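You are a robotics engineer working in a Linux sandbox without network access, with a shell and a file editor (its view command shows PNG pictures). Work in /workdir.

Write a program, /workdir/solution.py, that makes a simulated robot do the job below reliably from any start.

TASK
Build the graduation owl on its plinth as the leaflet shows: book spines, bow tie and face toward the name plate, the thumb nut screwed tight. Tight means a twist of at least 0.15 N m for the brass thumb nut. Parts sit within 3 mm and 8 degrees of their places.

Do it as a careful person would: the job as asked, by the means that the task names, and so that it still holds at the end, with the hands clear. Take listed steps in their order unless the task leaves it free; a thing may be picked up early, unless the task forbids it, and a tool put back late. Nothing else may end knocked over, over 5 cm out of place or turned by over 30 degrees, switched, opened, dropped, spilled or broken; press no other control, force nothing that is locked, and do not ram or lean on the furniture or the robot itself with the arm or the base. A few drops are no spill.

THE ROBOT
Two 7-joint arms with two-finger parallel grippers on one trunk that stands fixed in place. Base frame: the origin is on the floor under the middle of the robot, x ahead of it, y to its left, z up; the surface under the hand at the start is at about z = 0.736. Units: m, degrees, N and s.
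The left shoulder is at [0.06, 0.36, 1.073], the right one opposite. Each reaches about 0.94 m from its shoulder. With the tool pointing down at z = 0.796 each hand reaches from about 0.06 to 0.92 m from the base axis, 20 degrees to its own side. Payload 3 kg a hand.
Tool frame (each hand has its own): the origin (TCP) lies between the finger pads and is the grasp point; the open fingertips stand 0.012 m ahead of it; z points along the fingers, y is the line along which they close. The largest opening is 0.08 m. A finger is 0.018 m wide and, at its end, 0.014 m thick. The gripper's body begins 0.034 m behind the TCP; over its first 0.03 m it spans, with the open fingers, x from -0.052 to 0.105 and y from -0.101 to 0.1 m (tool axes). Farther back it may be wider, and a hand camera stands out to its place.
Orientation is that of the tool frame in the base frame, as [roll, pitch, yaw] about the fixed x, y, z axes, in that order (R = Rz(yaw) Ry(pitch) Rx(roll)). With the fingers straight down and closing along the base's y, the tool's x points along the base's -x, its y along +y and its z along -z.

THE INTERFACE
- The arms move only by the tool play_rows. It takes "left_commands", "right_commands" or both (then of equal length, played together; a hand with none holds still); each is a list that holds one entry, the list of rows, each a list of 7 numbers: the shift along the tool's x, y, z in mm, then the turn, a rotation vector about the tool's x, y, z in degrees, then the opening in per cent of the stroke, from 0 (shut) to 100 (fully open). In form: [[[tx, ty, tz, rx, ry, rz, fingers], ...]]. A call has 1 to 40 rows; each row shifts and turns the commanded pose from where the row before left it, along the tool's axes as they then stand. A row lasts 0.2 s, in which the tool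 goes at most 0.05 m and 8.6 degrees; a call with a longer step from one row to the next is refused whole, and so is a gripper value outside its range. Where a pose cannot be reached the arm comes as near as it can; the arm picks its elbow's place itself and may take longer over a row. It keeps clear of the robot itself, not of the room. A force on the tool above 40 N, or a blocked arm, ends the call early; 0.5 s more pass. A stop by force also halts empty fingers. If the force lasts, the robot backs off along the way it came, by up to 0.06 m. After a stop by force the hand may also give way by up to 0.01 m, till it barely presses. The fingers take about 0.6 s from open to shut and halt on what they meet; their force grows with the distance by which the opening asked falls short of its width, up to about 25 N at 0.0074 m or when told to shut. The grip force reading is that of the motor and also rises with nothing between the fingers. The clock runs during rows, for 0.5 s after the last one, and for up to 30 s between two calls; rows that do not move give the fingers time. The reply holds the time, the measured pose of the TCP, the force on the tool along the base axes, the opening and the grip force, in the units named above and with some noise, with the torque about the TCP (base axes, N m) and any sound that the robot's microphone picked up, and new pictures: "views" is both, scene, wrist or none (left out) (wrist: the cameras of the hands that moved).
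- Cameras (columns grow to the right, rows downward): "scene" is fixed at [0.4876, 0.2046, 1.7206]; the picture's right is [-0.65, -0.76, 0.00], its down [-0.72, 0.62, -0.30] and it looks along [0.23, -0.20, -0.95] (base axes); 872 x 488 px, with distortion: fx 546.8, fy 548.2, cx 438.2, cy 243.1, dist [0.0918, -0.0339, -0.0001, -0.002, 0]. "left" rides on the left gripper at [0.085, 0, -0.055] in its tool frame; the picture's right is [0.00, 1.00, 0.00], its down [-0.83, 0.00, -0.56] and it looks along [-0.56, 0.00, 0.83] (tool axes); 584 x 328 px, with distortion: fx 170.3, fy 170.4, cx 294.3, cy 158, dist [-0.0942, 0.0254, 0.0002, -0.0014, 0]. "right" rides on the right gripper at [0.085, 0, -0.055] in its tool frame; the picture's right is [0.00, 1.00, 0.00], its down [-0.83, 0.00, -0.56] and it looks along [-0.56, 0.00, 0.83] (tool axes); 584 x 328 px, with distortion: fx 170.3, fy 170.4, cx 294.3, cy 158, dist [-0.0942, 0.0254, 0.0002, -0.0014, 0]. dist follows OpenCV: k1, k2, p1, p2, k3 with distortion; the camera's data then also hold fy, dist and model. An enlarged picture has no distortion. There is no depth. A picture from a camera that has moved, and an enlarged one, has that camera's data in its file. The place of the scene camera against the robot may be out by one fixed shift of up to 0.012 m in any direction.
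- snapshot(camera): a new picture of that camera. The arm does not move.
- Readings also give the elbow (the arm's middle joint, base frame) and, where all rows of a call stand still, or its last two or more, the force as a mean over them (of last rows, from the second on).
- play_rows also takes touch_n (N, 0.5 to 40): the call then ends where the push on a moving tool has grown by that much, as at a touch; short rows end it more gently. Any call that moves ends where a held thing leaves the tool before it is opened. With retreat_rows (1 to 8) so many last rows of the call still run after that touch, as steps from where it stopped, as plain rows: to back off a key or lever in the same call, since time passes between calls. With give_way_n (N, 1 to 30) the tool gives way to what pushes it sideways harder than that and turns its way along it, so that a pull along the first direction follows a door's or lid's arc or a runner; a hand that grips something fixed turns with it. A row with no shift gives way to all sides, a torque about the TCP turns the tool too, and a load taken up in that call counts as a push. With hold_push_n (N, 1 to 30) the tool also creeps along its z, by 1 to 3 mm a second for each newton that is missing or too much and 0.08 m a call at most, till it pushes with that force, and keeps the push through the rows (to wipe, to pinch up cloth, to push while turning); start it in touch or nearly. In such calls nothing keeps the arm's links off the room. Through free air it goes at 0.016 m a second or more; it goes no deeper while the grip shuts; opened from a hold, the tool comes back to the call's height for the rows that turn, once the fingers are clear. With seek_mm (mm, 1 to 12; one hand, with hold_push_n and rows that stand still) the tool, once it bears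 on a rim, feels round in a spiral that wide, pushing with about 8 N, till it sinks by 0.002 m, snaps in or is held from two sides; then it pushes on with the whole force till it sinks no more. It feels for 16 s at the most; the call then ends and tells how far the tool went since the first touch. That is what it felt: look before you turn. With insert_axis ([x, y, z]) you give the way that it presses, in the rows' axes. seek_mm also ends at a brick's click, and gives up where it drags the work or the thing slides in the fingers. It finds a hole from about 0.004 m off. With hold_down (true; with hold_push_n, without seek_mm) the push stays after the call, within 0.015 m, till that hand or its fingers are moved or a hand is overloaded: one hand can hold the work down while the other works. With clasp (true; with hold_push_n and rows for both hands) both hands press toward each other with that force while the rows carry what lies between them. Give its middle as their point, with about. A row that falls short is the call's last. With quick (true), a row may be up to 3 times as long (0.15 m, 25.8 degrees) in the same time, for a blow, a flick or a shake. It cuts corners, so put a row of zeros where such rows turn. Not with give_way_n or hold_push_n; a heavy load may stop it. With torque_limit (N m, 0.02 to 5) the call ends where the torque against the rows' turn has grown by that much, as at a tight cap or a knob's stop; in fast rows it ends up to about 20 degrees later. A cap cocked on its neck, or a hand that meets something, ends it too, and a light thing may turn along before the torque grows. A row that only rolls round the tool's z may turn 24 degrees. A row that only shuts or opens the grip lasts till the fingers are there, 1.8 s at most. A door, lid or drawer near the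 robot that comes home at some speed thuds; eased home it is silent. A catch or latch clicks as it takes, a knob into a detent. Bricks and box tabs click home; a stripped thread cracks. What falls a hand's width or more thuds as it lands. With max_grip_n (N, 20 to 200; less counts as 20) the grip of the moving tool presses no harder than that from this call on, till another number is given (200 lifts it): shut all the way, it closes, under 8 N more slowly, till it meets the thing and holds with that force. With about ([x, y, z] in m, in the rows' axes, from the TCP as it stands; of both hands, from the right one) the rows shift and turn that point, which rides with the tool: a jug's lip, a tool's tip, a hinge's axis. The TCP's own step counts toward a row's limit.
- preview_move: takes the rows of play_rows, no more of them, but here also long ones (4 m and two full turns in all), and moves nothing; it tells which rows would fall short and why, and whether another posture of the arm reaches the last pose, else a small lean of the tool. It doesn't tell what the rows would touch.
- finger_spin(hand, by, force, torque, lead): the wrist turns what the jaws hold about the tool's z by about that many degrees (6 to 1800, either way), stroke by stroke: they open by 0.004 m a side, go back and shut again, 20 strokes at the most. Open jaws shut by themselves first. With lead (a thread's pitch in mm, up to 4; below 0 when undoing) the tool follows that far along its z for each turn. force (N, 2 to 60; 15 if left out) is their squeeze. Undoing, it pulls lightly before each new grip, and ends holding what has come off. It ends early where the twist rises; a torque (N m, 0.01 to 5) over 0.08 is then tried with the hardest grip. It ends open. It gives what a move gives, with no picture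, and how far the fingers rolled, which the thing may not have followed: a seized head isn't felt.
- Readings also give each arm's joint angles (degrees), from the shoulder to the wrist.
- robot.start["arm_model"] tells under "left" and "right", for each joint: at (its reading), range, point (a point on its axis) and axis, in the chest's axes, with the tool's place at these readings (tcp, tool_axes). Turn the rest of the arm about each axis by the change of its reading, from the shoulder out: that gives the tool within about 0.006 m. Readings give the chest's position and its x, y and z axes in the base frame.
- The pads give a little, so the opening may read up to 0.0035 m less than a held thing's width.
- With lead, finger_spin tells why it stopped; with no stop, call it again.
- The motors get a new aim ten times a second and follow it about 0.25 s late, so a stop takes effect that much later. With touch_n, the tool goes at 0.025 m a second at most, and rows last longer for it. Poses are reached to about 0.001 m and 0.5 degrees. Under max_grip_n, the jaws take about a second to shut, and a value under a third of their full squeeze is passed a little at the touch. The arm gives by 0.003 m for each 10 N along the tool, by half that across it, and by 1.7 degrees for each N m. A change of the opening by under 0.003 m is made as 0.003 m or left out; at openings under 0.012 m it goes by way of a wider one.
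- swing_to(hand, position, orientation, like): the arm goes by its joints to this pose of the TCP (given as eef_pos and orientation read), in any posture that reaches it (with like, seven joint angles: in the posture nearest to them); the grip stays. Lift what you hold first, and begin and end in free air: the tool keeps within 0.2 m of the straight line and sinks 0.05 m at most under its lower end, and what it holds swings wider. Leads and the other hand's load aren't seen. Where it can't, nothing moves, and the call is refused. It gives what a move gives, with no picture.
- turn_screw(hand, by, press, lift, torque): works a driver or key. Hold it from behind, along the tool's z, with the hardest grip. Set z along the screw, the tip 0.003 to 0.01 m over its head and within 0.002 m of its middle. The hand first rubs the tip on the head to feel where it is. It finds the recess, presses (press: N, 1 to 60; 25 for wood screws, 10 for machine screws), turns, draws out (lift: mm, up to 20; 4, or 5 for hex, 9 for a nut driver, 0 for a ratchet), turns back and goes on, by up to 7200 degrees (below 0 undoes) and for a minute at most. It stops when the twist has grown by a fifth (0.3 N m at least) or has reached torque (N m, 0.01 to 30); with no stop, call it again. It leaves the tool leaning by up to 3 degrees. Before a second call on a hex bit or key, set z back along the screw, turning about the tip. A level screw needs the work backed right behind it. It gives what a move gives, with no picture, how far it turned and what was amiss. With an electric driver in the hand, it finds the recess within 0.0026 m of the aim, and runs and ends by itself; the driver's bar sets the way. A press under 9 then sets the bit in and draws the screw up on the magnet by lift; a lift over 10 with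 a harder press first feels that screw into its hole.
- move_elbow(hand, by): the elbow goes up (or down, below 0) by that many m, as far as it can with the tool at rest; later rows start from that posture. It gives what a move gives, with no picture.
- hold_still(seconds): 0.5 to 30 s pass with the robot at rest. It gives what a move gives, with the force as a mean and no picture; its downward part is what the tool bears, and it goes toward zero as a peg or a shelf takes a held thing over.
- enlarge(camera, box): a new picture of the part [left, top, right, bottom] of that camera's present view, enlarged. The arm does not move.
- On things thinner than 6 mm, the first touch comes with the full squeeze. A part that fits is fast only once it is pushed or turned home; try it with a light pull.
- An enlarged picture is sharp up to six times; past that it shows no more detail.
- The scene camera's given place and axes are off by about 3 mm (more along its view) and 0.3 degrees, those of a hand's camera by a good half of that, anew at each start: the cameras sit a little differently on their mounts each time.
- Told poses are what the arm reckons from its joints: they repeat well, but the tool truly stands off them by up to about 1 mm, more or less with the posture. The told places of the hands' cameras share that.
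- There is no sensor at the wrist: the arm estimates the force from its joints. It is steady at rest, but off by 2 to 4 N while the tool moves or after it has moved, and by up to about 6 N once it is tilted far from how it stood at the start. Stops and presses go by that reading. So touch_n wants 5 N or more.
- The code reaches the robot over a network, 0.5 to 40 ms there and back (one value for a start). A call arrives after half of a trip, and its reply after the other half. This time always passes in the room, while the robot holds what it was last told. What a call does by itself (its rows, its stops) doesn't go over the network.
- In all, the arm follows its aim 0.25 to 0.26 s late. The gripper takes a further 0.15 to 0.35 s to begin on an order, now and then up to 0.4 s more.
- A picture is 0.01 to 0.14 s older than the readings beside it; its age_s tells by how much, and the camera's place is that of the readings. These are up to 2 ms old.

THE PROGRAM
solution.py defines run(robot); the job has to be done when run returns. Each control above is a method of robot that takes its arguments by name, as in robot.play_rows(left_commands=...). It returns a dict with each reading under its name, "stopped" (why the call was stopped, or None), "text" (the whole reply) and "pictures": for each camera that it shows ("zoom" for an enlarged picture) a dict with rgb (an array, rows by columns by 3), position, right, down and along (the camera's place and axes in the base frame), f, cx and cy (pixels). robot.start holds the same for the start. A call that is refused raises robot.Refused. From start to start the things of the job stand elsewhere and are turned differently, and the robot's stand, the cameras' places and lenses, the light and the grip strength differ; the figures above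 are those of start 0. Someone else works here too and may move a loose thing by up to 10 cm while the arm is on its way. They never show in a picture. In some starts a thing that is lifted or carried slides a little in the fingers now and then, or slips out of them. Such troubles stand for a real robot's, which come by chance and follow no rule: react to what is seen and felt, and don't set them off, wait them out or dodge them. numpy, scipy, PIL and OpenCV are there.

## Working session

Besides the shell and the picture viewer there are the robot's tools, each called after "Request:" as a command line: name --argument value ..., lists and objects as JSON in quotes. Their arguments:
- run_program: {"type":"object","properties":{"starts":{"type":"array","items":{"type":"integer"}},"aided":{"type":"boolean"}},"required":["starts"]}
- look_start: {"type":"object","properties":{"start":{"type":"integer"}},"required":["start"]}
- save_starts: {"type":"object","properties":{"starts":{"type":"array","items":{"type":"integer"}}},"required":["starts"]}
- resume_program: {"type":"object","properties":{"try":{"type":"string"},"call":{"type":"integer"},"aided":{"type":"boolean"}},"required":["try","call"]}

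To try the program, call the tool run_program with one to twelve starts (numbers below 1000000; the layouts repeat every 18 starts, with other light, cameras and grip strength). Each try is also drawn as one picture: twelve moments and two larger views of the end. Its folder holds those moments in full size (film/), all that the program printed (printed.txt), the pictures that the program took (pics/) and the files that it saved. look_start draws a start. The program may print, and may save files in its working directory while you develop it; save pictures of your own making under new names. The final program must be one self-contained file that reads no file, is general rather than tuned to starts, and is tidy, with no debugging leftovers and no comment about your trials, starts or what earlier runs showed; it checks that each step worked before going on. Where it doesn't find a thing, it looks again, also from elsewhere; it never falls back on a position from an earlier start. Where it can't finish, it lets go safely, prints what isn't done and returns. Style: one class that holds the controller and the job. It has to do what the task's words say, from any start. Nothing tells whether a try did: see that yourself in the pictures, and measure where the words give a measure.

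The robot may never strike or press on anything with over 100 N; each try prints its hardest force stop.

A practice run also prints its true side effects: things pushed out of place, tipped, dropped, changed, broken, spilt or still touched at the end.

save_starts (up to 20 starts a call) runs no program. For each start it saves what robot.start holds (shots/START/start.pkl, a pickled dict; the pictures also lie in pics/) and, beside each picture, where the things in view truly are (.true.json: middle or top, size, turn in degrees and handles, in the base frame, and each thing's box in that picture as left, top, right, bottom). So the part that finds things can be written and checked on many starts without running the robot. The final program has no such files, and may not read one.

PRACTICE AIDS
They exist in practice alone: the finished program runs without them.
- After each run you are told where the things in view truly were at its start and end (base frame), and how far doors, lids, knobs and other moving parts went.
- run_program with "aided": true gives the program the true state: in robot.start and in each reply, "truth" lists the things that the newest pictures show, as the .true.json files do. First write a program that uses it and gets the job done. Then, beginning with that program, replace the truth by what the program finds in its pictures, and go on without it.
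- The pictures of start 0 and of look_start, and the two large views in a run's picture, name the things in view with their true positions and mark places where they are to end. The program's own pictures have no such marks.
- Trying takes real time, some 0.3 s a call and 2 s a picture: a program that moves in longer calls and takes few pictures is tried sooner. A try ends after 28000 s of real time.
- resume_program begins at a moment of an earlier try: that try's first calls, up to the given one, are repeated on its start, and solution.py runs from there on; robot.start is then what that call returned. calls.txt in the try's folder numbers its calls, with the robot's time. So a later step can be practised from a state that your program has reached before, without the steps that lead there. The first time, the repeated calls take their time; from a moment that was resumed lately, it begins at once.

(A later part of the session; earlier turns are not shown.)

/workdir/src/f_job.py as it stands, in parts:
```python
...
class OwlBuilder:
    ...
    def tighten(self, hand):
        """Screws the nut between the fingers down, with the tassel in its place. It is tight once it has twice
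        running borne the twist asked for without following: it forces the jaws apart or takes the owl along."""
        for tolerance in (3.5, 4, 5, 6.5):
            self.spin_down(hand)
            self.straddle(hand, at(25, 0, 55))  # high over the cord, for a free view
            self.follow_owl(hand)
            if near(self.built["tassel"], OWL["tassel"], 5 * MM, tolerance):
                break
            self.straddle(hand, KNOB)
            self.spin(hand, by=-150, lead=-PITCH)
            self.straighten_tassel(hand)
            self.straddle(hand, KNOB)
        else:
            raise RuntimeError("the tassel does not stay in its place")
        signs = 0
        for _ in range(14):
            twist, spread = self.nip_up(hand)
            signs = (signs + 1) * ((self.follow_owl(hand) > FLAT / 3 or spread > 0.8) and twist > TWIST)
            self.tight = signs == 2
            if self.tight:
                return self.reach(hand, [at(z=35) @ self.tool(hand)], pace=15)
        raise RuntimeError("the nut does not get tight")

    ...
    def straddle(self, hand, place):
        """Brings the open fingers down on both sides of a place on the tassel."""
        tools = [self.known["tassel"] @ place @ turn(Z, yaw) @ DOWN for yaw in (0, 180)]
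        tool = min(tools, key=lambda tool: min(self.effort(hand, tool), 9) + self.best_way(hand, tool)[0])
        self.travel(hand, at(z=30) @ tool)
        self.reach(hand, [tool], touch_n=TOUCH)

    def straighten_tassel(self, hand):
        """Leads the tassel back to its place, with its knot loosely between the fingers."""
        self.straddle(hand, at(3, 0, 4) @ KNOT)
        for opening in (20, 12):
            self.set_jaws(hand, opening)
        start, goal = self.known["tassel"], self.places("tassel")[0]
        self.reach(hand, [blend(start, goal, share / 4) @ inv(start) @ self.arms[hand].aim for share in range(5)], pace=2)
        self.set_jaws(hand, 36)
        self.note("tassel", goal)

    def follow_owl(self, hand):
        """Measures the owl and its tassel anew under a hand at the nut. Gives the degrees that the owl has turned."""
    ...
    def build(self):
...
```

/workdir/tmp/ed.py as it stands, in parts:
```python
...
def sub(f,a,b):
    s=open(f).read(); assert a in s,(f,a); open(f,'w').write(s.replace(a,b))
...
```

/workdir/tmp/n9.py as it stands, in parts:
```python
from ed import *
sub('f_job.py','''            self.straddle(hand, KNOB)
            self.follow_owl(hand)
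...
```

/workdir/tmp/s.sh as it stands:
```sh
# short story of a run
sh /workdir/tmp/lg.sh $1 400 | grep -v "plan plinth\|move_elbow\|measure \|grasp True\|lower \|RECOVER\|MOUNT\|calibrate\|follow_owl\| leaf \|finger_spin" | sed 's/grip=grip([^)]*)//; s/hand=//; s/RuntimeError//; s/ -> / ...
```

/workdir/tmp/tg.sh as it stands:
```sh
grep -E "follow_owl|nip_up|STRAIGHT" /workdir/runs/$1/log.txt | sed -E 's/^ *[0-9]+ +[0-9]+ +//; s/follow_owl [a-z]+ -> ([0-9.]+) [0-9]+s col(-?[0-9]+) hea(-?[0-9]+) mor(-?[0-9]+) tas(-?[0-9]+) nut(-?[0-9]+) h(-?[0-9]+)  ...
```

Request:
resume_program --try "042_start1009" --call 602 --aided true

```text
start 1009: the program ran to its end; ended at 1515 s after 106 calls; force stops 0; side effects: none; picture: runs/043_start1009/film.png
truly, at the start (base frame, m): owl plinth middle [0.763, -0.004, 0.838], turned -94.0 degrees; red wooden book middle [0.643, 0.145, 0.748], turned -93.0 degrees; green wooden book middle [0.63, 0.04, 0.748], turned -137.0 degrees; blue wooden book middle [0.732, 0.127, 0.748], turned 101.0 degrees; owl body middle [0.822, 0.158, 0.766], turned -12.0 degrees; owl wing middle [0.845, -0.07, 0.763], turned 77.0 degrees; owl wing middle [0.689, 0.209, 0.763], turned 39.0 degrees; bow tie collar middle [0.629, -0.238, 0.746], turned -156.0 degrees; owl head middle [0.847, 0.25, 0.76], turned 83.0 degrees; mortarboard middle [0.811, -0.125, 0.748], turned -105.0 degrees; gold tassel middle [0.652, -0.115, 0.776], turned -122.0 degrees; brass thumb nut middle [0.841, 0.081, 0.747], turned -54.0 degrees; wing stand middle [0.622, -0.096, 0.769], turned -122.0 degrees; crayon box middle [0.569, -0.372, 0.753], turned -97.0 degrees; raisin box middle [0.562, -0.467, 0.753], turned -94.0 degrees
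truly, at the end (base frame, m): owl plinth middle [0.692, 0.007, 0.838], turned 54.0 degrees; red wooden book middle [0.692, 0.007, 0.762], turned 55.0 degrees; green wooden book middle [0.692, 0.007, 0.778], turned 54.0 degrees; blue wooden book middle [0.692, 0.007, 0.794], turned 53.0 degrees; owl body middle [0.692, 0.007, 0.828], turned 54.0 degrees; owl wing middle [0.677, -0.013, 0.833], turned -126.0 degrees; bow tie collar middle [0.698, 0.002, 0.86], turned 54.0 degrees; owl head middle [0.694, 0.005, 0.886], turned 53.0 degrees; mortarboard middle [0.692, 0.007, 0.913], turned -36.0 degrees; gold tassel middle [0.71, 0.018, 0.911], turned 33.0 degrees; brass thumb nut middle [0.692, 0.007, 0.935], turned 16.0 degrees; wing stand middle [0.622, -0.096, 0.769], turned -121.0 degrees; crayon box middle [0.569, -0.372, 0.753], turned -97.0 degrees; raisin box middle [0.562, -0.467, 0.753], turned -94.0 degrees; owl leaflet middle [0.996, -0.037, 0.872], turned -91.0 degrees; sticker box middle [0.556, -0.561, 0.753], turned -91.0 degrees
```

```bash
cd /workdir; d=$(ls -t runs | head -1); echo $d; sh tmp/tg.sh $d; grep "RAISED\|FAILED\|finger_spin\|SPY" runs/$d/log.txt | sed 's/\] \[.*//; s/col.* mor/m/; s/the twist at.*//; s/^ *[0-9]* *[0-9]* *//' | cut -c1-130 | head -50
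```

```text
043_start1009
o1,t2(1),n-30,h97 o0,t2(1),n-33,h97 o0,t2(1),n-34,h97 o0,t2(1),n-34,h97 o1,t-25(-25),n-30,h97 o0,t-25(-25),n-33,h97 o0,t-25(-26),n-33,h97 o6,t-21(-21),n-38,h97 o0,t-21(-21),n-38,h97 o0,t-21(-22),n-38,h97 o0,t-21(-21),n-38,h97 o0,t-21(-21),n-38,h97 

!! finger_spin ['fingers rolled: 1.0', 'strokes: 2', 'stopped: 
SPY spin  m1 tas2 nut-33 h97 T1 err[0.1 -1 op35.9 (692.6,8.2,944.2 y-131.5 t179.9)
!! finger_spin ['fingers rolled: 0.0', 'strokes: 2', 'stopped: 
SPY spin  m1 tas2 nut-34 h97 T1 err[-0.0 - op35.9 (691.8,7.5,944.1 y-133.3 t179.9)
SPY reach  m1 tas2 nut-34 h97 T1 err[-0.1 - op35.9 (704.7,29.2,1006.9 y-120.5 t179.8)
SPY reach  m1 tas2 nut-34 h97 T1 err[-0.1 - op35.9 (704.8,29.2,977.3 y-120.5 t179.8)
SPY straddle  m1 tas2 nut-34 h97 T1 err[-0.1 - op35.9 (704.8,29.2,977.3 y-120.5 t179.8)
SPY reach  m1 tas2 nut-34 h97 T1 err[0.3 -1 op35.9 (693.4,7.6,974.6 y-120.9 t179.7)
SPY reach  m1 tas2 nut-34 h97 T1 err[0.3 -1 op35.9 (692.8,7.5,944.2 y-120.9 t179.7)
SPY straddle  m1 tas2 nut-34 h97 T1 err[0.3 -1 op35.9 (692.8,7.5,944.2 y-120.9 t179.7)
!! finger_spin ['fingers rolled: -150.0', 'strokes: 3'
SPY spin  m0 tas2 nut94 h97 T1 err[2.3 -0. op38.2 (691.8,7.3,944.0 y149.3 t179.7)
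SPY reach  m0 tas2 nut94 h97 T1 err[2.3 -0. op35.1 (718.3,50.2,958.7 y-120.8 t179.9)
SPY reach  m0 tas2 nut94 h97 T1 err[2.3 -0. op35.1 (718.1,50.5,928.7 y-120.8 t179.9)
SPY straddle  m0 tas2 nut94 h97 T1 err[2.3 -0. op35.1 (718.1,50.5,928.7 y-120.8 t179.9)
SPY set_jaws (20,) m0 tas1 nut94 h97 T1 err[2.3 -0. op20.3 (718.1,50.5,928.7 y-120.8 t179.9)
SPY set_jaws (12,) m0 tas-4 nut94 h97 T1 err[2.3 -0 op12.2 (718.1,50.5,928.8 y-120.8 t179.9)
SPY reach  m0 tas-25 nut94 h97 T1 err[2.3 - op12.2 (731.5,38.1,928.8 y-141.7 t179.9)
SPY set_jaws (36,) m0 tas-25 nut94 h97 T1 err[2.3 - op36.1 (731.5,38.0,928.9 y-141.7 t179.9)
SPY reach  m0 tas-25 nut94 h97 T-20 err[2.3 op36.1 (693.2,7.7,974.5 y-141.7 t179.9)
SPY reach  m0 tas-25 nut94 h97 T-20 err[2.3 op36.1 (692.6,7.9,944.9 y-141.6 t179.9)
SPY straddle  m0 tas-25 nut94 h97 T-20 err[2.3 op36.1 (692.6,7.9,944.9 y-141.6 t179.9)
!! finger_spin ['fingers rolled: 116.0', 'strokes: 3', 'stopped: 
SPY spin  m0 tas-25 nut-30 h97 T-20 err[2. op36.9 (693.5,7.7,944.4 y142.7 t179.9)
!! finger_spin ['fingers rolled: 0.0', 'strokes: 2', 'stopped: 
SPY spin  m0 tas-25 nut-33 h97 T-25 err[-0 op35.9 (690.3,10.1,944.2 y140.5 t180.0)
SPY reach  m0 tas-25 nut-33 h97 T-25 err[-0 op35.9 (711.2,24.7,1006.9 y-145.1 t179.9)
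SPY reach  m0 tas-25 nut-33 h97 T-25 err[-0 op35.9 (710.8,23.7,977.3 y-145.1 t179.9)
SPY straddle  m0 tas-25 nut-33 h97 T-25 err[-0 op35.9 (710.8,23.7,977.3 y-145.1 t179.9)
SPY reach  m0 tas-25 nut-33 h97 T-26 err[-0 op35.9 (690.0,7.9,974.0 y-145.5 t179.7)
SPY reach  m0 tas-25 nut-33 h97 T-26 err[-0 op35.9 (690.0,8.9,944.8 y-145.5 t179.7)
SPY straddle  m0 tas-25 nut-33 h97 T-26 err[-0 op35.9 (690.0,8.9,944.8 y-145.5 t179.7)
!! finger_spin ['fingers rolled: -150.0', 'strokes: 2'
SPY spin  m1 tas-24 nut102 h97 T-26 err[-0 op38.2 (691.5,10.5,945.4 y-115.3 t179.8)
SPY reach  m1 tas-24 nut102 h97 T-26 err[-0 op35.1 (730.9,36.5,959.3 y-145.6 t179.8)
SPY reach  m1 tas-24 nut102 h97 T-26 err[-0 op35.1 (731.1,36.3,929.0 y-145.6 t179.8)
SPY straddle  m1 tas-24 nut102 h97 T-26 err[-0 op35.1 (731.1,36.3,929.0 y-145.6 t179.8)
SPY set_jaws (20,) m1 tas-24 nut102 h97 T-26 err[-0 op20.3 (731.0,36.0,929.1 y-145.6 t179.9)
SPY set_jaws (12,) m1 tas-24 nut102 h97 T-26 err[-0 op12.2 (731.0,36.0,929.2 y-145.6 t179.9)
SPY reach  m1 tas-20 nut102 h97 T-26 err[-0 op12.2 (727.8,40.7,928.4 y-139.8 t179.9)
SPY set_jaws (36,) m1 tas-20 nut102 h97 T-26 err[-0 op36.1 (727.8,40.7,928.4 y-139.8 t179.9)
SPY reach  m1 tas-20 nut102 h97 T-20 err[-0 op36.1 (690.2,8.8,974.5 y-139.8 t179.9)
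SPY reach  m1 tas-20 nut102 h97 T-20 err[-0 op36.1 (690.4,8.6,944.3 y-139.8 t179.9)
SPY straddle  m1 tas-20 nut102 h97 T-20 err[-0 op36.1 (690.4,8.6,944.3 y-139.8 t179.9)
!! finger_spin ['fingers rolled: 134.0', 'strokes: 3', 'stopped: 
SPY spin  m0 tas-21 nut-38 h97 T-20 err[- op38.0 (690.9,8.2,944.4 y129.0 t179.9)
!! finger_spin ['fingers rolled: 0.0', 'strokes: 2', 'stopped: 
SPY spin  m0 tas-21 nut-38 h97 T-21 err[- op35.9 (690.9,8.2,944.5 y128.6 t179.9)
SPY reach  m0 tas-21 nut-38 h97 T-21 err[- op35.9 (712.2,20.9,1007.0 y-147.3 t179.9)
SPY reach  m0 tas-21 nut-38 h97 T-21 err[- op35.9 (711.5,21.4,977.1 y-147.3 t179.9)
```

```bash
cd /workdir/tmp; cat > n10.py <<'E'
from ed import *
f='f_job.py'
sub(f,'''            self.straddle(hand, at(25, 0, 55))  # high over the cord, for a free view
            self.follow_owl(hand)
''','''            self.view_tassel(hand)
''')
sub(f,'''    def straighten_tassel(self, hand):
        """Leads the tassel back to its place, with its knot loosely between the fingers."""
''','''    def view_tassel(self, hand):
        self.straddle(hand, at(25, 0, 55))
        self.follow_owl(hand)

    def straighten_tassel(self, hand):
        """Leads the tassel back to its place, with its knot loosely between the fingers."""
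        self.view_tassel(hand)
''')
sub(f,'for opening in (20, 12):','for opening in (23, 19, 15.5, 12):')
build()
E
python3 n10.py; cd ..; cp tmp/devsol.py solution.py; echo "dict(p=0.1,body=.6,head=.6,nut=0)" > tmp/cfg.txt
```

```text
(no output)
```

Request:
run_program --starts '[1011,1012,1013,1016,1017,1042]' --aided true

```text
start 1011: the program ran to its end; ended at 2007 s after 1195 calls; force stops 0; side effects: none; picture: runs/044_start1011/film.png
truly, at the start (base frame, m): owl plinth middle [0.798, 0.076, 0.843], turned -137.0 degrees; red wooden book middle [0.566, 0.146, 0.753], turned 162.0 degrees; green wooden book middle [0.612, 0.325, 0.753], turned 8.0 degrees; blue wooden book middle [0.688, 0.214, 0.753], turned -164.0 degrees; owl body middle [0.813, 0.243, 0.771], turned 137.0 degrees; owl wing middle [0.558, -0.056, 0.752], turned -78.0 degrees; owl wing middle [0.533, -0.157, 0.768], turned 30.0 degrees; bow tie collar middle [0.577, 0.027, 0.751], turned -171.0 degrees; owl head middle [0.672, 0.117, 0.765], turned -174.0 degrees; mortarboard middle [0.777, -0.091, 0.753], turned -20.0 degrees; gold tassel middle [0.688, -0.086, 0.781], turned -78.0 degrees; brass thumb nut middle [0.555, -0.11, 0.752], turned -78.0 degrees; crayon box middle [0.584, -0.342, 0.758], turned -90.0 degrees; raisin box middle [0.588, -0.436, 0.758], turned -87.0 degrees; wing stand middle [0.654, -0.093, 0.774], turned -78.0 degrees; gift tray middle [0.816, -0.426, 0.76], turned -87.0 degrees
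truly, at the end (base frame, m): owl plinth middle [0.785, 0.074, 0.843], turned -125.0 degrees; red wooden book middle [0.784, 0.074, 0.767], turned -125.0 degrees; green wooden book middle [0.784, 0.074, 0.783], turned -124.0 degrees; blue wooden book middle [0.784, 0.074, 0.799], turned -126.0 degrees; owl body middle [0.785, 0.074, 0.833], turned -126.0 degrees; owl wing middle [0.799, 0.094, 0.838], turned 54.0 degrees; owl wing middle [0.77, 0.054, 0.838], turned -126.0 degrees; bow tie collar middle [0.779, 0.079, 0.864], turned 52.0 degrees; owl head middle [0.782, 0.076, 0.89], turned -130.0 degrees; mortarboard middle [0.785, 0.074, 0.918], turned -40.0 degrees; gold tassel middle [0.767, 0.063, 0.916], turned -148.0 degrees; brass thumb nut middle [0.785, 0.074, 0.94], turned 2.0 degrees; crayon box middle [0.584, -0.342, 0.758], turned -90.0 degrees; raisin box middle [0.588, -0.436, 0.758], turned -87.0 degrees; sticker box middle [0.592, -0.531, 0.758], turned -84.0 degrees
Trouble: the red book has slipped out of the hand.
Trouble: the blue book has slipped out of the hand.
Trouble: the collar has slipped out of the hand.
Trouble: the collar has turned in the hand.
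Trouble: the collar is not where it was.
Trouble: the head has slipped out of the hand.
The owl is built and its nut is tight.

start 1012: the program ran to its end; ended at 1742 s after 2112 calls; force stops 0; side effects: ow collar on the floor; picture: runs/044_start1012/film.png
truly, at the start (base frame, m): owl plinth middle [0.764, 0.04, 0.837], turned -80.0 degrees; red wooden book middle [0.605, 0.215, 0.747], turned -107.0 degrees; green wooden book middle [0.7, 0.327, 0.747], turned 124.0 degrees; blue wooden book middle [0.722, 0.203, 0.747], turned -75.0 degrees; owl body middle [0.818, 0.236, 0.765], turned -149.0 degrees; owl wing middle [0.572, 0.023, 0.762], turned 84.0 degrees; owl wing middle [0.664, 0.111, 0.762], turned 168.0 degrees; bow tie collar middle [0.86, -0.059, 0.745], turned -166.0 degrees; owl head middle [0.817, 0.15, 0.759], turned 2.0 degrees; mortarboard middle [0.807, -0.171, 0.747], turned -42.0 degrees; gold tassel middle [0.698, -0.13, 0.775], turned -106.0 degrees; brass thumb nut middle [0.851, 0.045, 0.746], turned 151.0 degrees; wing stand middle [0.665, -0.119, 0.768], turned -106.0 degrees; crayon box middle [0.62, -0.343, 0.752], turned -89.0 degrees; raisin box middle [0.627, -0.438, 0.752], turned -86.0 degrees
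truly, at the end (base frame, m): owl plinth middle [0.59, 0.055, 0.837], turned -165.0 degrees; red wooden book middle [0.59, 0.055, 0.761], turned -165.0 degrees; green wooden book middle [0.59, 0.055, 0.777], turned -165.0 degrees; blue wooden book middle [0.591, 0.055, 0.793], turned -165.0 degrees; owl body middle [0.591, 0.055, 0.827], turned -165.0 degrees; owl wing middle [0.615, 0.061, 0.832], turned 15.0 degrees; owl wing middle [0.566, 0.048, 0.832], turned -165.0 degrees; owl head middle [0.817, 0.15, 0.759], turned 2.0 degrees; mortarboard middle [0.807, -0.171, 0.747], turned -42.0 degrees; gold tassel middle [0.698, -0.13, 0.775], turned -106.0 degrees; brass thumb nut middle [0.851, 0.045, 0.746], turned 151.0 degrees; crayon box middle [0.62, -0.343, 0.752], turned -89.0 degrees; raisin box middle [0.627, -0.438, 0.752], turned -86.0 degrees; sticker box middle [0.634, -0.533, 0.752], turned -83.0 degrees
Trouble: the collar has slipped out of the hand.
Trouble: the collar is not to be seen.
Trouble: the collar is not to be seen.
Trouble: the collar is not to be seen.
Trouble: the collar is not to be seen.
Trouble: the collar is not to be seen.
Trouble: the collar is not to be seen.
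Trouble: the collar is not to be seen.
Trouble: the collar is not to be seen.
Trouble: the collar is not to be seen.
Trouble: the collar is not to be seen.
Trouble: the collar is not to be seen.
Not done: collar, head, mortarboard, tassel, nut.

start 1013: the program ran to its end; ended at 1393 s after 781 calls; force stops 0; side effects: none; picture: runs/044_start1013/film.png
truly, at the start (base frame, m): owl plinth middle [0.829, 0.19, 0.844], turned 121.0 degrees; red wooden book middle [0.621, 0.284, 0.753], turned 83.0 degrees; green wooden book middle [0.886, 0.49, 0.753], turned 16.0 degrees; blue wooden book middle [0.743, 0.407, 0.753], turned 140.0 degrees; owl body middle [0.618, 0.509, 0.771], turned -3.0 degrees; owl wing middle [0.561, -0.127, 0.769], turned 67.0 degrees; owl wing middle [0.618, 0.339, 0.769], turned 51.0 degrees; bow tie collar middle [0.744, -0.093, 0.751], turned 45.0 degrees; owl head middle [0.859, 0.024, 0.765], turned -175.0 degrees; mortarboard middle [0.595, 0.173, 0.753], turned -135.0 degrees; gold tassel middle [0.667, 0.054, 0.781], turned -69.0 degrees; brass thumb nut middle [0.682, -0.076, 0.753], turned 174.0 degrees; wing stand middle [0.634, 0.042, 0.774], turned -69.0 degrees; crayon box middle [0.6, -0.199, 0.758], turned -91.0 degrees; raisin box middle [0.603, -0.294, 0.758], turned -88.0 degrees; folded yellow t-shirt middle [0.873, -0.282, 0.78], turned -87.0 degrees
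truly, at the end (base frame, m): owl plinth middle [0.675, 0.271, 0.844], turned 135.0 degrees; red wooden book middle [0.675, 0.271, 0.767], turned 135.0 degrees; green wooden book middle [0.675, 0.271, 0.783], turned 135.0 degrees; blue wooden book middle [0.675, 0.271, 0.799], turned 136.0 degrees; owl body middle [0.675, 0.271, 0.833], turned 135.0 degrees; owl wing middle [0.693, 0.253, 0.839], turned -45.0 degrees; owl wing middle [0.657, 0.288, 0.839], turned 135.0 degrees; bow tie collar middle [0.68, 0.276, 0.865], turned 135.0 degrees; owl head middle [0.677, 0.273, 0.891], turned 131.0 degrees; mortarboard middle [0.675, 0.271, 0.919], turned 38.0 degrees; gold tassel middle [0.669, 0.291, 0.917], turned 108.0 degrees; brass thumb nut middle [0.675, 0.271, 0.941], turned 37.0 degrees; sticker box middle [0.607, -0.389, 0.758], turned -85.0 degrees; raisin box middle [0.603, -0.294, 0.758], turned -88.0 degrees; crayon box middle [0.6, -0.199, 0.758], turned -91.0 degrees
Trouble: the body has slipped out of the hand.
Trouble: the body has slipped out of the hand.
Trouble: the left hand did not get there (out of reach).
The owl is built and its nut is tight.

start 1016: the program ran to its end; ended at 3999 s after 3320 calls; force stops 1, the hardest at 40 N; side effects: none; picture: runs/044_start1016/film.png
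truly, at the start (base frame, m): owl plinth middle [0.779, 0.119, 0.839], turned -11.0 degrees; red wooden book middle [0.859, 0.408, 0.748], turned -110.0 degrees; green wooden book middle [0.709, 0.239, 0.748], turned -125.0 degrees; blue wooden book middle [0.589, 0.114, 0.748], turned 71.0 degrees; owl body middle [0.666, 0.359, 0.766], turned -101.0 degrees; owl wing middle [0.668, 0.085, 0.764], turned -88.0 degrees; owl wing middle [0.746, -0.073, 0.764], turned 175.0 degrees; bow tie collar middle [0.799, 0.008, 0.746], turned -72.0 degrees; owl head middle [0.878, 0.241, 0.76], turned -25.0 degrees; mortarboard middle [0.764, -0.113, 0.748], turned -49.0 degrees; gold tassel middle [0.668, -0.012, 0.776], turned -97.0 degrees; brass thumb nut middle [0.862, 0.03, 0.748], turned 44.0 degrees; crayon box middle [0.581, -0.217, 0.753], turned -96.0 degrees; raisin box middle [0.577, -0.312, 0.753], turned -93.0 degrees; sticker box middle [0.572, -0.407, 0.753], turned -90.0 degrees; wing stand middle [0.634, -0.006, 0.769], turned -97.0 degrees
truly, at the end (base frame, m): owl plinth middle [0.664, 0.326, 0.839], turned -30.0 degrees; red wooden book middle [0.664, 0.326, 0.762], turned -30.0 degrees; green wooden book middle [0.665, 0.326, 0.778], turned -30.0 degrees; blue wooden book middle [0.665, 0.326, 0.794], turned -30.0 degrees; owl body middle [0.664, 0.326, 0.828], turned -30.0 degrees; owl wing middle [0.643, 0.338, 0.834], turned 150.0 degrees; owl wing middle [0.686, 0.314, 0.834], turned -30.0 degrees; bow tie collar middle [0.661, 0.319, 0.86], turned -30.0 degrees; owl head middle [0.662, 0.328, 0.886], turned -123.0 degrees; mortarboard middle [0.664, 0.326, 0.914], turned 54.0 degrees; gold tassel middle [0.675, 0.309, 0.912], turned -60.0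 degrees; brass thumb nut middle [0.664, 0.326, 0.935], turned 144.0 degrees; sticker box middle [0.572, -0.407, 0.753], turned -90.0 degrees; raisin box middle [0.577, -0.312, 0.753], turned -93.0 degrees; crayon box middle [0.581, -0.217, 0.753], turned -96.0 degrees
Trouble: the red book has slipped out of the hand.
Trouble: the red book is not to be seen.
Trouble: the red book is not to be seen.
Trouble: the red book is not to be seen.
Trouble: the red book is not to be seen.
Trouble: the red book is not to be seen.
Trouble: the red book is not to be seen.
Trouble: the red book is not to be seen.
Trouble: the red book is not to be seen.
Trouble: the fingers did not close on the second wing as they should.
Trouble: the second wing has slipped out of the hand.
Trouble: the head has slipped out of the hand.
Trouble: the head is not to be seen.
Trouble: the head does not go onto the plinth.
Trouble: the mortarboard has slipped out of the hand.
The owl is built and its nut is tight.

start 1017: the program ran to its end; ended at 1310 s after 629 calls; force stops 0; side effects: none; picture: runs/044_start1017/film.png
truly, at the start (base frame, m): owl plinth middle [0.8, 0.178, 0.829], turned -136.0 degrees; red wooden book middle [0.554, 0.433, 0.738], turned 12.0 degrees; green wooden book middle [0.713, 0.283, 0.738], turned -176.0 degrees; blue wooden book middle [0.582, 0.283, 0.738], turned -82.0 degrees; owl body middle [0.666, 0.517, 0.756], turned -21.0 degrees; owl wing middle [0.669, 0.356, 0.754], turned 24.0 degrees; owl wing middle [0.774, 0.37, 0.754], turned -49.0 degrees; bow tie collar middle [0.616, 0.169, 0.736], turned 61.0 degrees; owl head middle [0.697, 0.432, 0.75], turned -3.0 degrees; mortarboard middle [0.763, 0.032, 0.738], turned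 169.0 degrees; gold tassel middle [0.669, 0.067, 0.766], turned -96.0 degrees; brass thumb nut middle [0.669, -0.037, 0.738], turned -47.0 degrees; crayon box middle [0.601, -0.157, 0.743], turned -86.0 degrees; raisin box middle [0.612, -0.251, 0.743], turned -83.0 degrees; sticker box middle [0.623, -0.345, 0.743], turned -80.0 degrees; wing stand middle [0.635, 0.072, 0.759], turned -96.0 degrees
truly, at the end (base frame, m): owl plinth middle [0.726, 0.195, 0.829], turned 50.0 degrees; red wooden book middle [0.726, 0.194, 0.752], turned 50.0 degrees; green wooden book middle [0.726, 0.195, 0.768], turned 49.0 degrees; blue wooden book middle [0.726, 0.195, 0.784], turned 49.0 degrees; owl body middle [0.726, 0.195, 0.818], turned 49.0 degrees; owl wing middle [0.742, 0.214, 0.824], turned 50.0 degrees; owl wing middle [0.71, 0.176, 0.824], turned -131.0 degrees; bow tie collar middle [0.732, 0.189, 0.85], turned 47.0 degrees; owl head middle [0.728, 0.192, 0.876], turned 45.0 degrees; mortarboard middle [0.726, 0.195, 0.904], turned 45.0 degrees; gold tassel middle [0.745, 0.204, 0.902], turned 26.0 degrees; brass thumb nut middle [0.726, 0.195, 0.926], turned 146.0 degrees; sticker box middle [0.623, -0.345, 0.743], turned -80.0 degrees; raisin box middle [0.612, -0.251, 0.743], turned -83.0 degrees; crayon box middle [0.601, -0.157, 0.743], turned -86.0 degrees
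The owl is built and its nut is tight.

start 1042: the program ran to its end; ended at 749 s after 712 calls; force stops 0; side effects: none; picture: runs/044_start1042/film.png
truly, at the start (base frame, m): owl plinth middle [0.841, 0.015, 0.837], turned 178.0 degrees; red wooden book middle [0.752, 0.159, 0.747], turned -149.0 degrees; green wooden book middle [0.724, 0.286, 0.747], turned -164.0 degrees; blue wooden book middle [0.876, 0.181, 0.747], turned -79.0 degrees; owl body middle [0.962, 0.292, 0.765], turned -100.0 degrees; owl wing middle [0.945, -0.008, 0.762], turned 3.0 degrees; owl wing middle [0.727, -0.237, 0.762], turned 70.0 degrees; bow tie collar middle [0.658, -0.265, 0.745], turned -171.0 degrees; owl head middle [0.889, -0.14, 0.759], turned 163.0 degrees; mortarboard middle [0.899, -0.26, 0.747], turned -19.0 degrees; gold tassel middle [0.785, -0.13, 0.775], turned -127.0 degrees; brass thumb nut middle [0.719, 0.004, 0.746], turned 41.0 degrees; crayon box middle [0.628, -0.354, 0.752], turned -99.0 degrees; raisin box middle [0.618, -0.448, 0.752], turned -96.0 degrees; sticker box middle [0.608, -0.543, 0.752], turned -93.0 degrees
truly, at the end (base frame, m): owl plinth middle [0.785, 0.148, 0.837], turned -165.0 degrees; red wooden book middle [0.785, 0.148, 0.761], turned 15.0 degrees; green wooden book middle [0.785, 0.148, 0.777], turned -166.0 degrees; blue wooden book middle [0.785, 0.148, 0.793], turned -166.0 degrees; owl body middle [1.006, 0.257, 0.765], turned 85.0 degrees; owl wing middle [0.945, -0.008, 0.762], turned 3.0 degrees; owl wing middle [0.727, -0.237, 0.762], turned 70.0 degrees; bow tie collar middle [0.658, -0.265, 0.745], turned -171.0 degrees; owl head middle [0.889, -0.14, 0.759], turned 163.0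 degrees; mortarboard middle [0.899, -0.26, 0.747], turned -19.0 degrees; gold tassel middle [0.785, -0.13, 0.775], turned -127.0 degrees; brass thumb nut middle [0.719, 0.004, 0.746], turned 41.0 degrees; raisin box middle [0.618, -0.448, 0.752], turned -96.0 degrees; crayon box middle [0.628, -0.354, 0.752], turned -99.0 degrees; sticker box middle [0.608, -0.543, 0.752], turned -93.0 degrees
Trouble: the red book has slipped out of the hand.
Trouble: the fingers did not close on the body as they should.
Trouble: the body is not where it was.
Trouble: no grip is free on the body.
Trouble: no grip is free on the body.
Trouble: no grip is free on the body.
Trouble: no grip is free on the body.
Trouble: no grip is free on the body.
Trouble: no grip is free on the body.
Trouble: no grip is free on the body.
Trouble: no grip is free on the body.
Trouble: no grip is free on the body.
Trouble: no grip is free on the body.
Not done: body, wing, second wing, collar, head, mortarboard, tassel, nut.
```

```bash
cd /workdir; ls; ls -d */ ; cat tmp/t.sh tmp/tg.sh; wc -l src/*.py
```

```text
__pycache__
build.sh
dev.py
lib.py
owl.py
pics
runs
shots
solution.py
src
start0
tmp
__pycache__/
pics/
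runs/
shots/
src/
start0/
tmp/
# terse story: run from to width
sh /workdir/tmp/s.sh $1 400 | grep -v "SURVEY\| ADD \|nip_up\|UNWIND\|force on the tool changed" | sed "s/\['[a-z_]*:[0-9].*\('[a-z_]*:[0-9]*', '[a-z_]*:[0-9]*'\)\]/\1/; s/ z0.7[0-9]* wall[0-9.]*//; s/doubt \[\] //; s/missing \[\] //; s/last=True/L/; s/last=False/-/; s/ [0-9]*s$//; s/^ *\([0-9]*\) [0-9]* /\1 /; s/\(FAILED[^[]*\)\[[^]]*\]/\1/" | awk -v a=${2:-0} -v b=${3:-99999} '$1>=a && $1<=b' | cut -c1-${4:-150}
grep -E "follow_owl|nip_up|STRAIGHT" /workdir/runs/$1/log.txt | sed -E 's/^ *[0-9]+ +[0-9]+ +//; s/follow_owl [a-z]+ -> ([0-9.]+) [0-9]+s col(-?[0-9]+) hea(-?[0-9]+) mor(-?[0-9]+) tas(-?[0-9]+) nut(-?[0-9]+) h(-?[0-9]+) T(-?[0-9]+).*/o\1,t\5(\8),n\6,h\7/; s/nip_up [a-z]+ -> (-?[0-9.\/]+).*/N\1/; s/o([0-9]+)\.[0-9]+/o\1/; s/STRAIGHT /S/' | tr '\n' ' ' | cut -c1-1500; echo
   338 src/a_geom.py
    80 src/b_view.py
   180 src/c_see.py
   157 src/d_find.py
   284 src/e_plan.py
  1080 src/f_job.py
  2119 total
```

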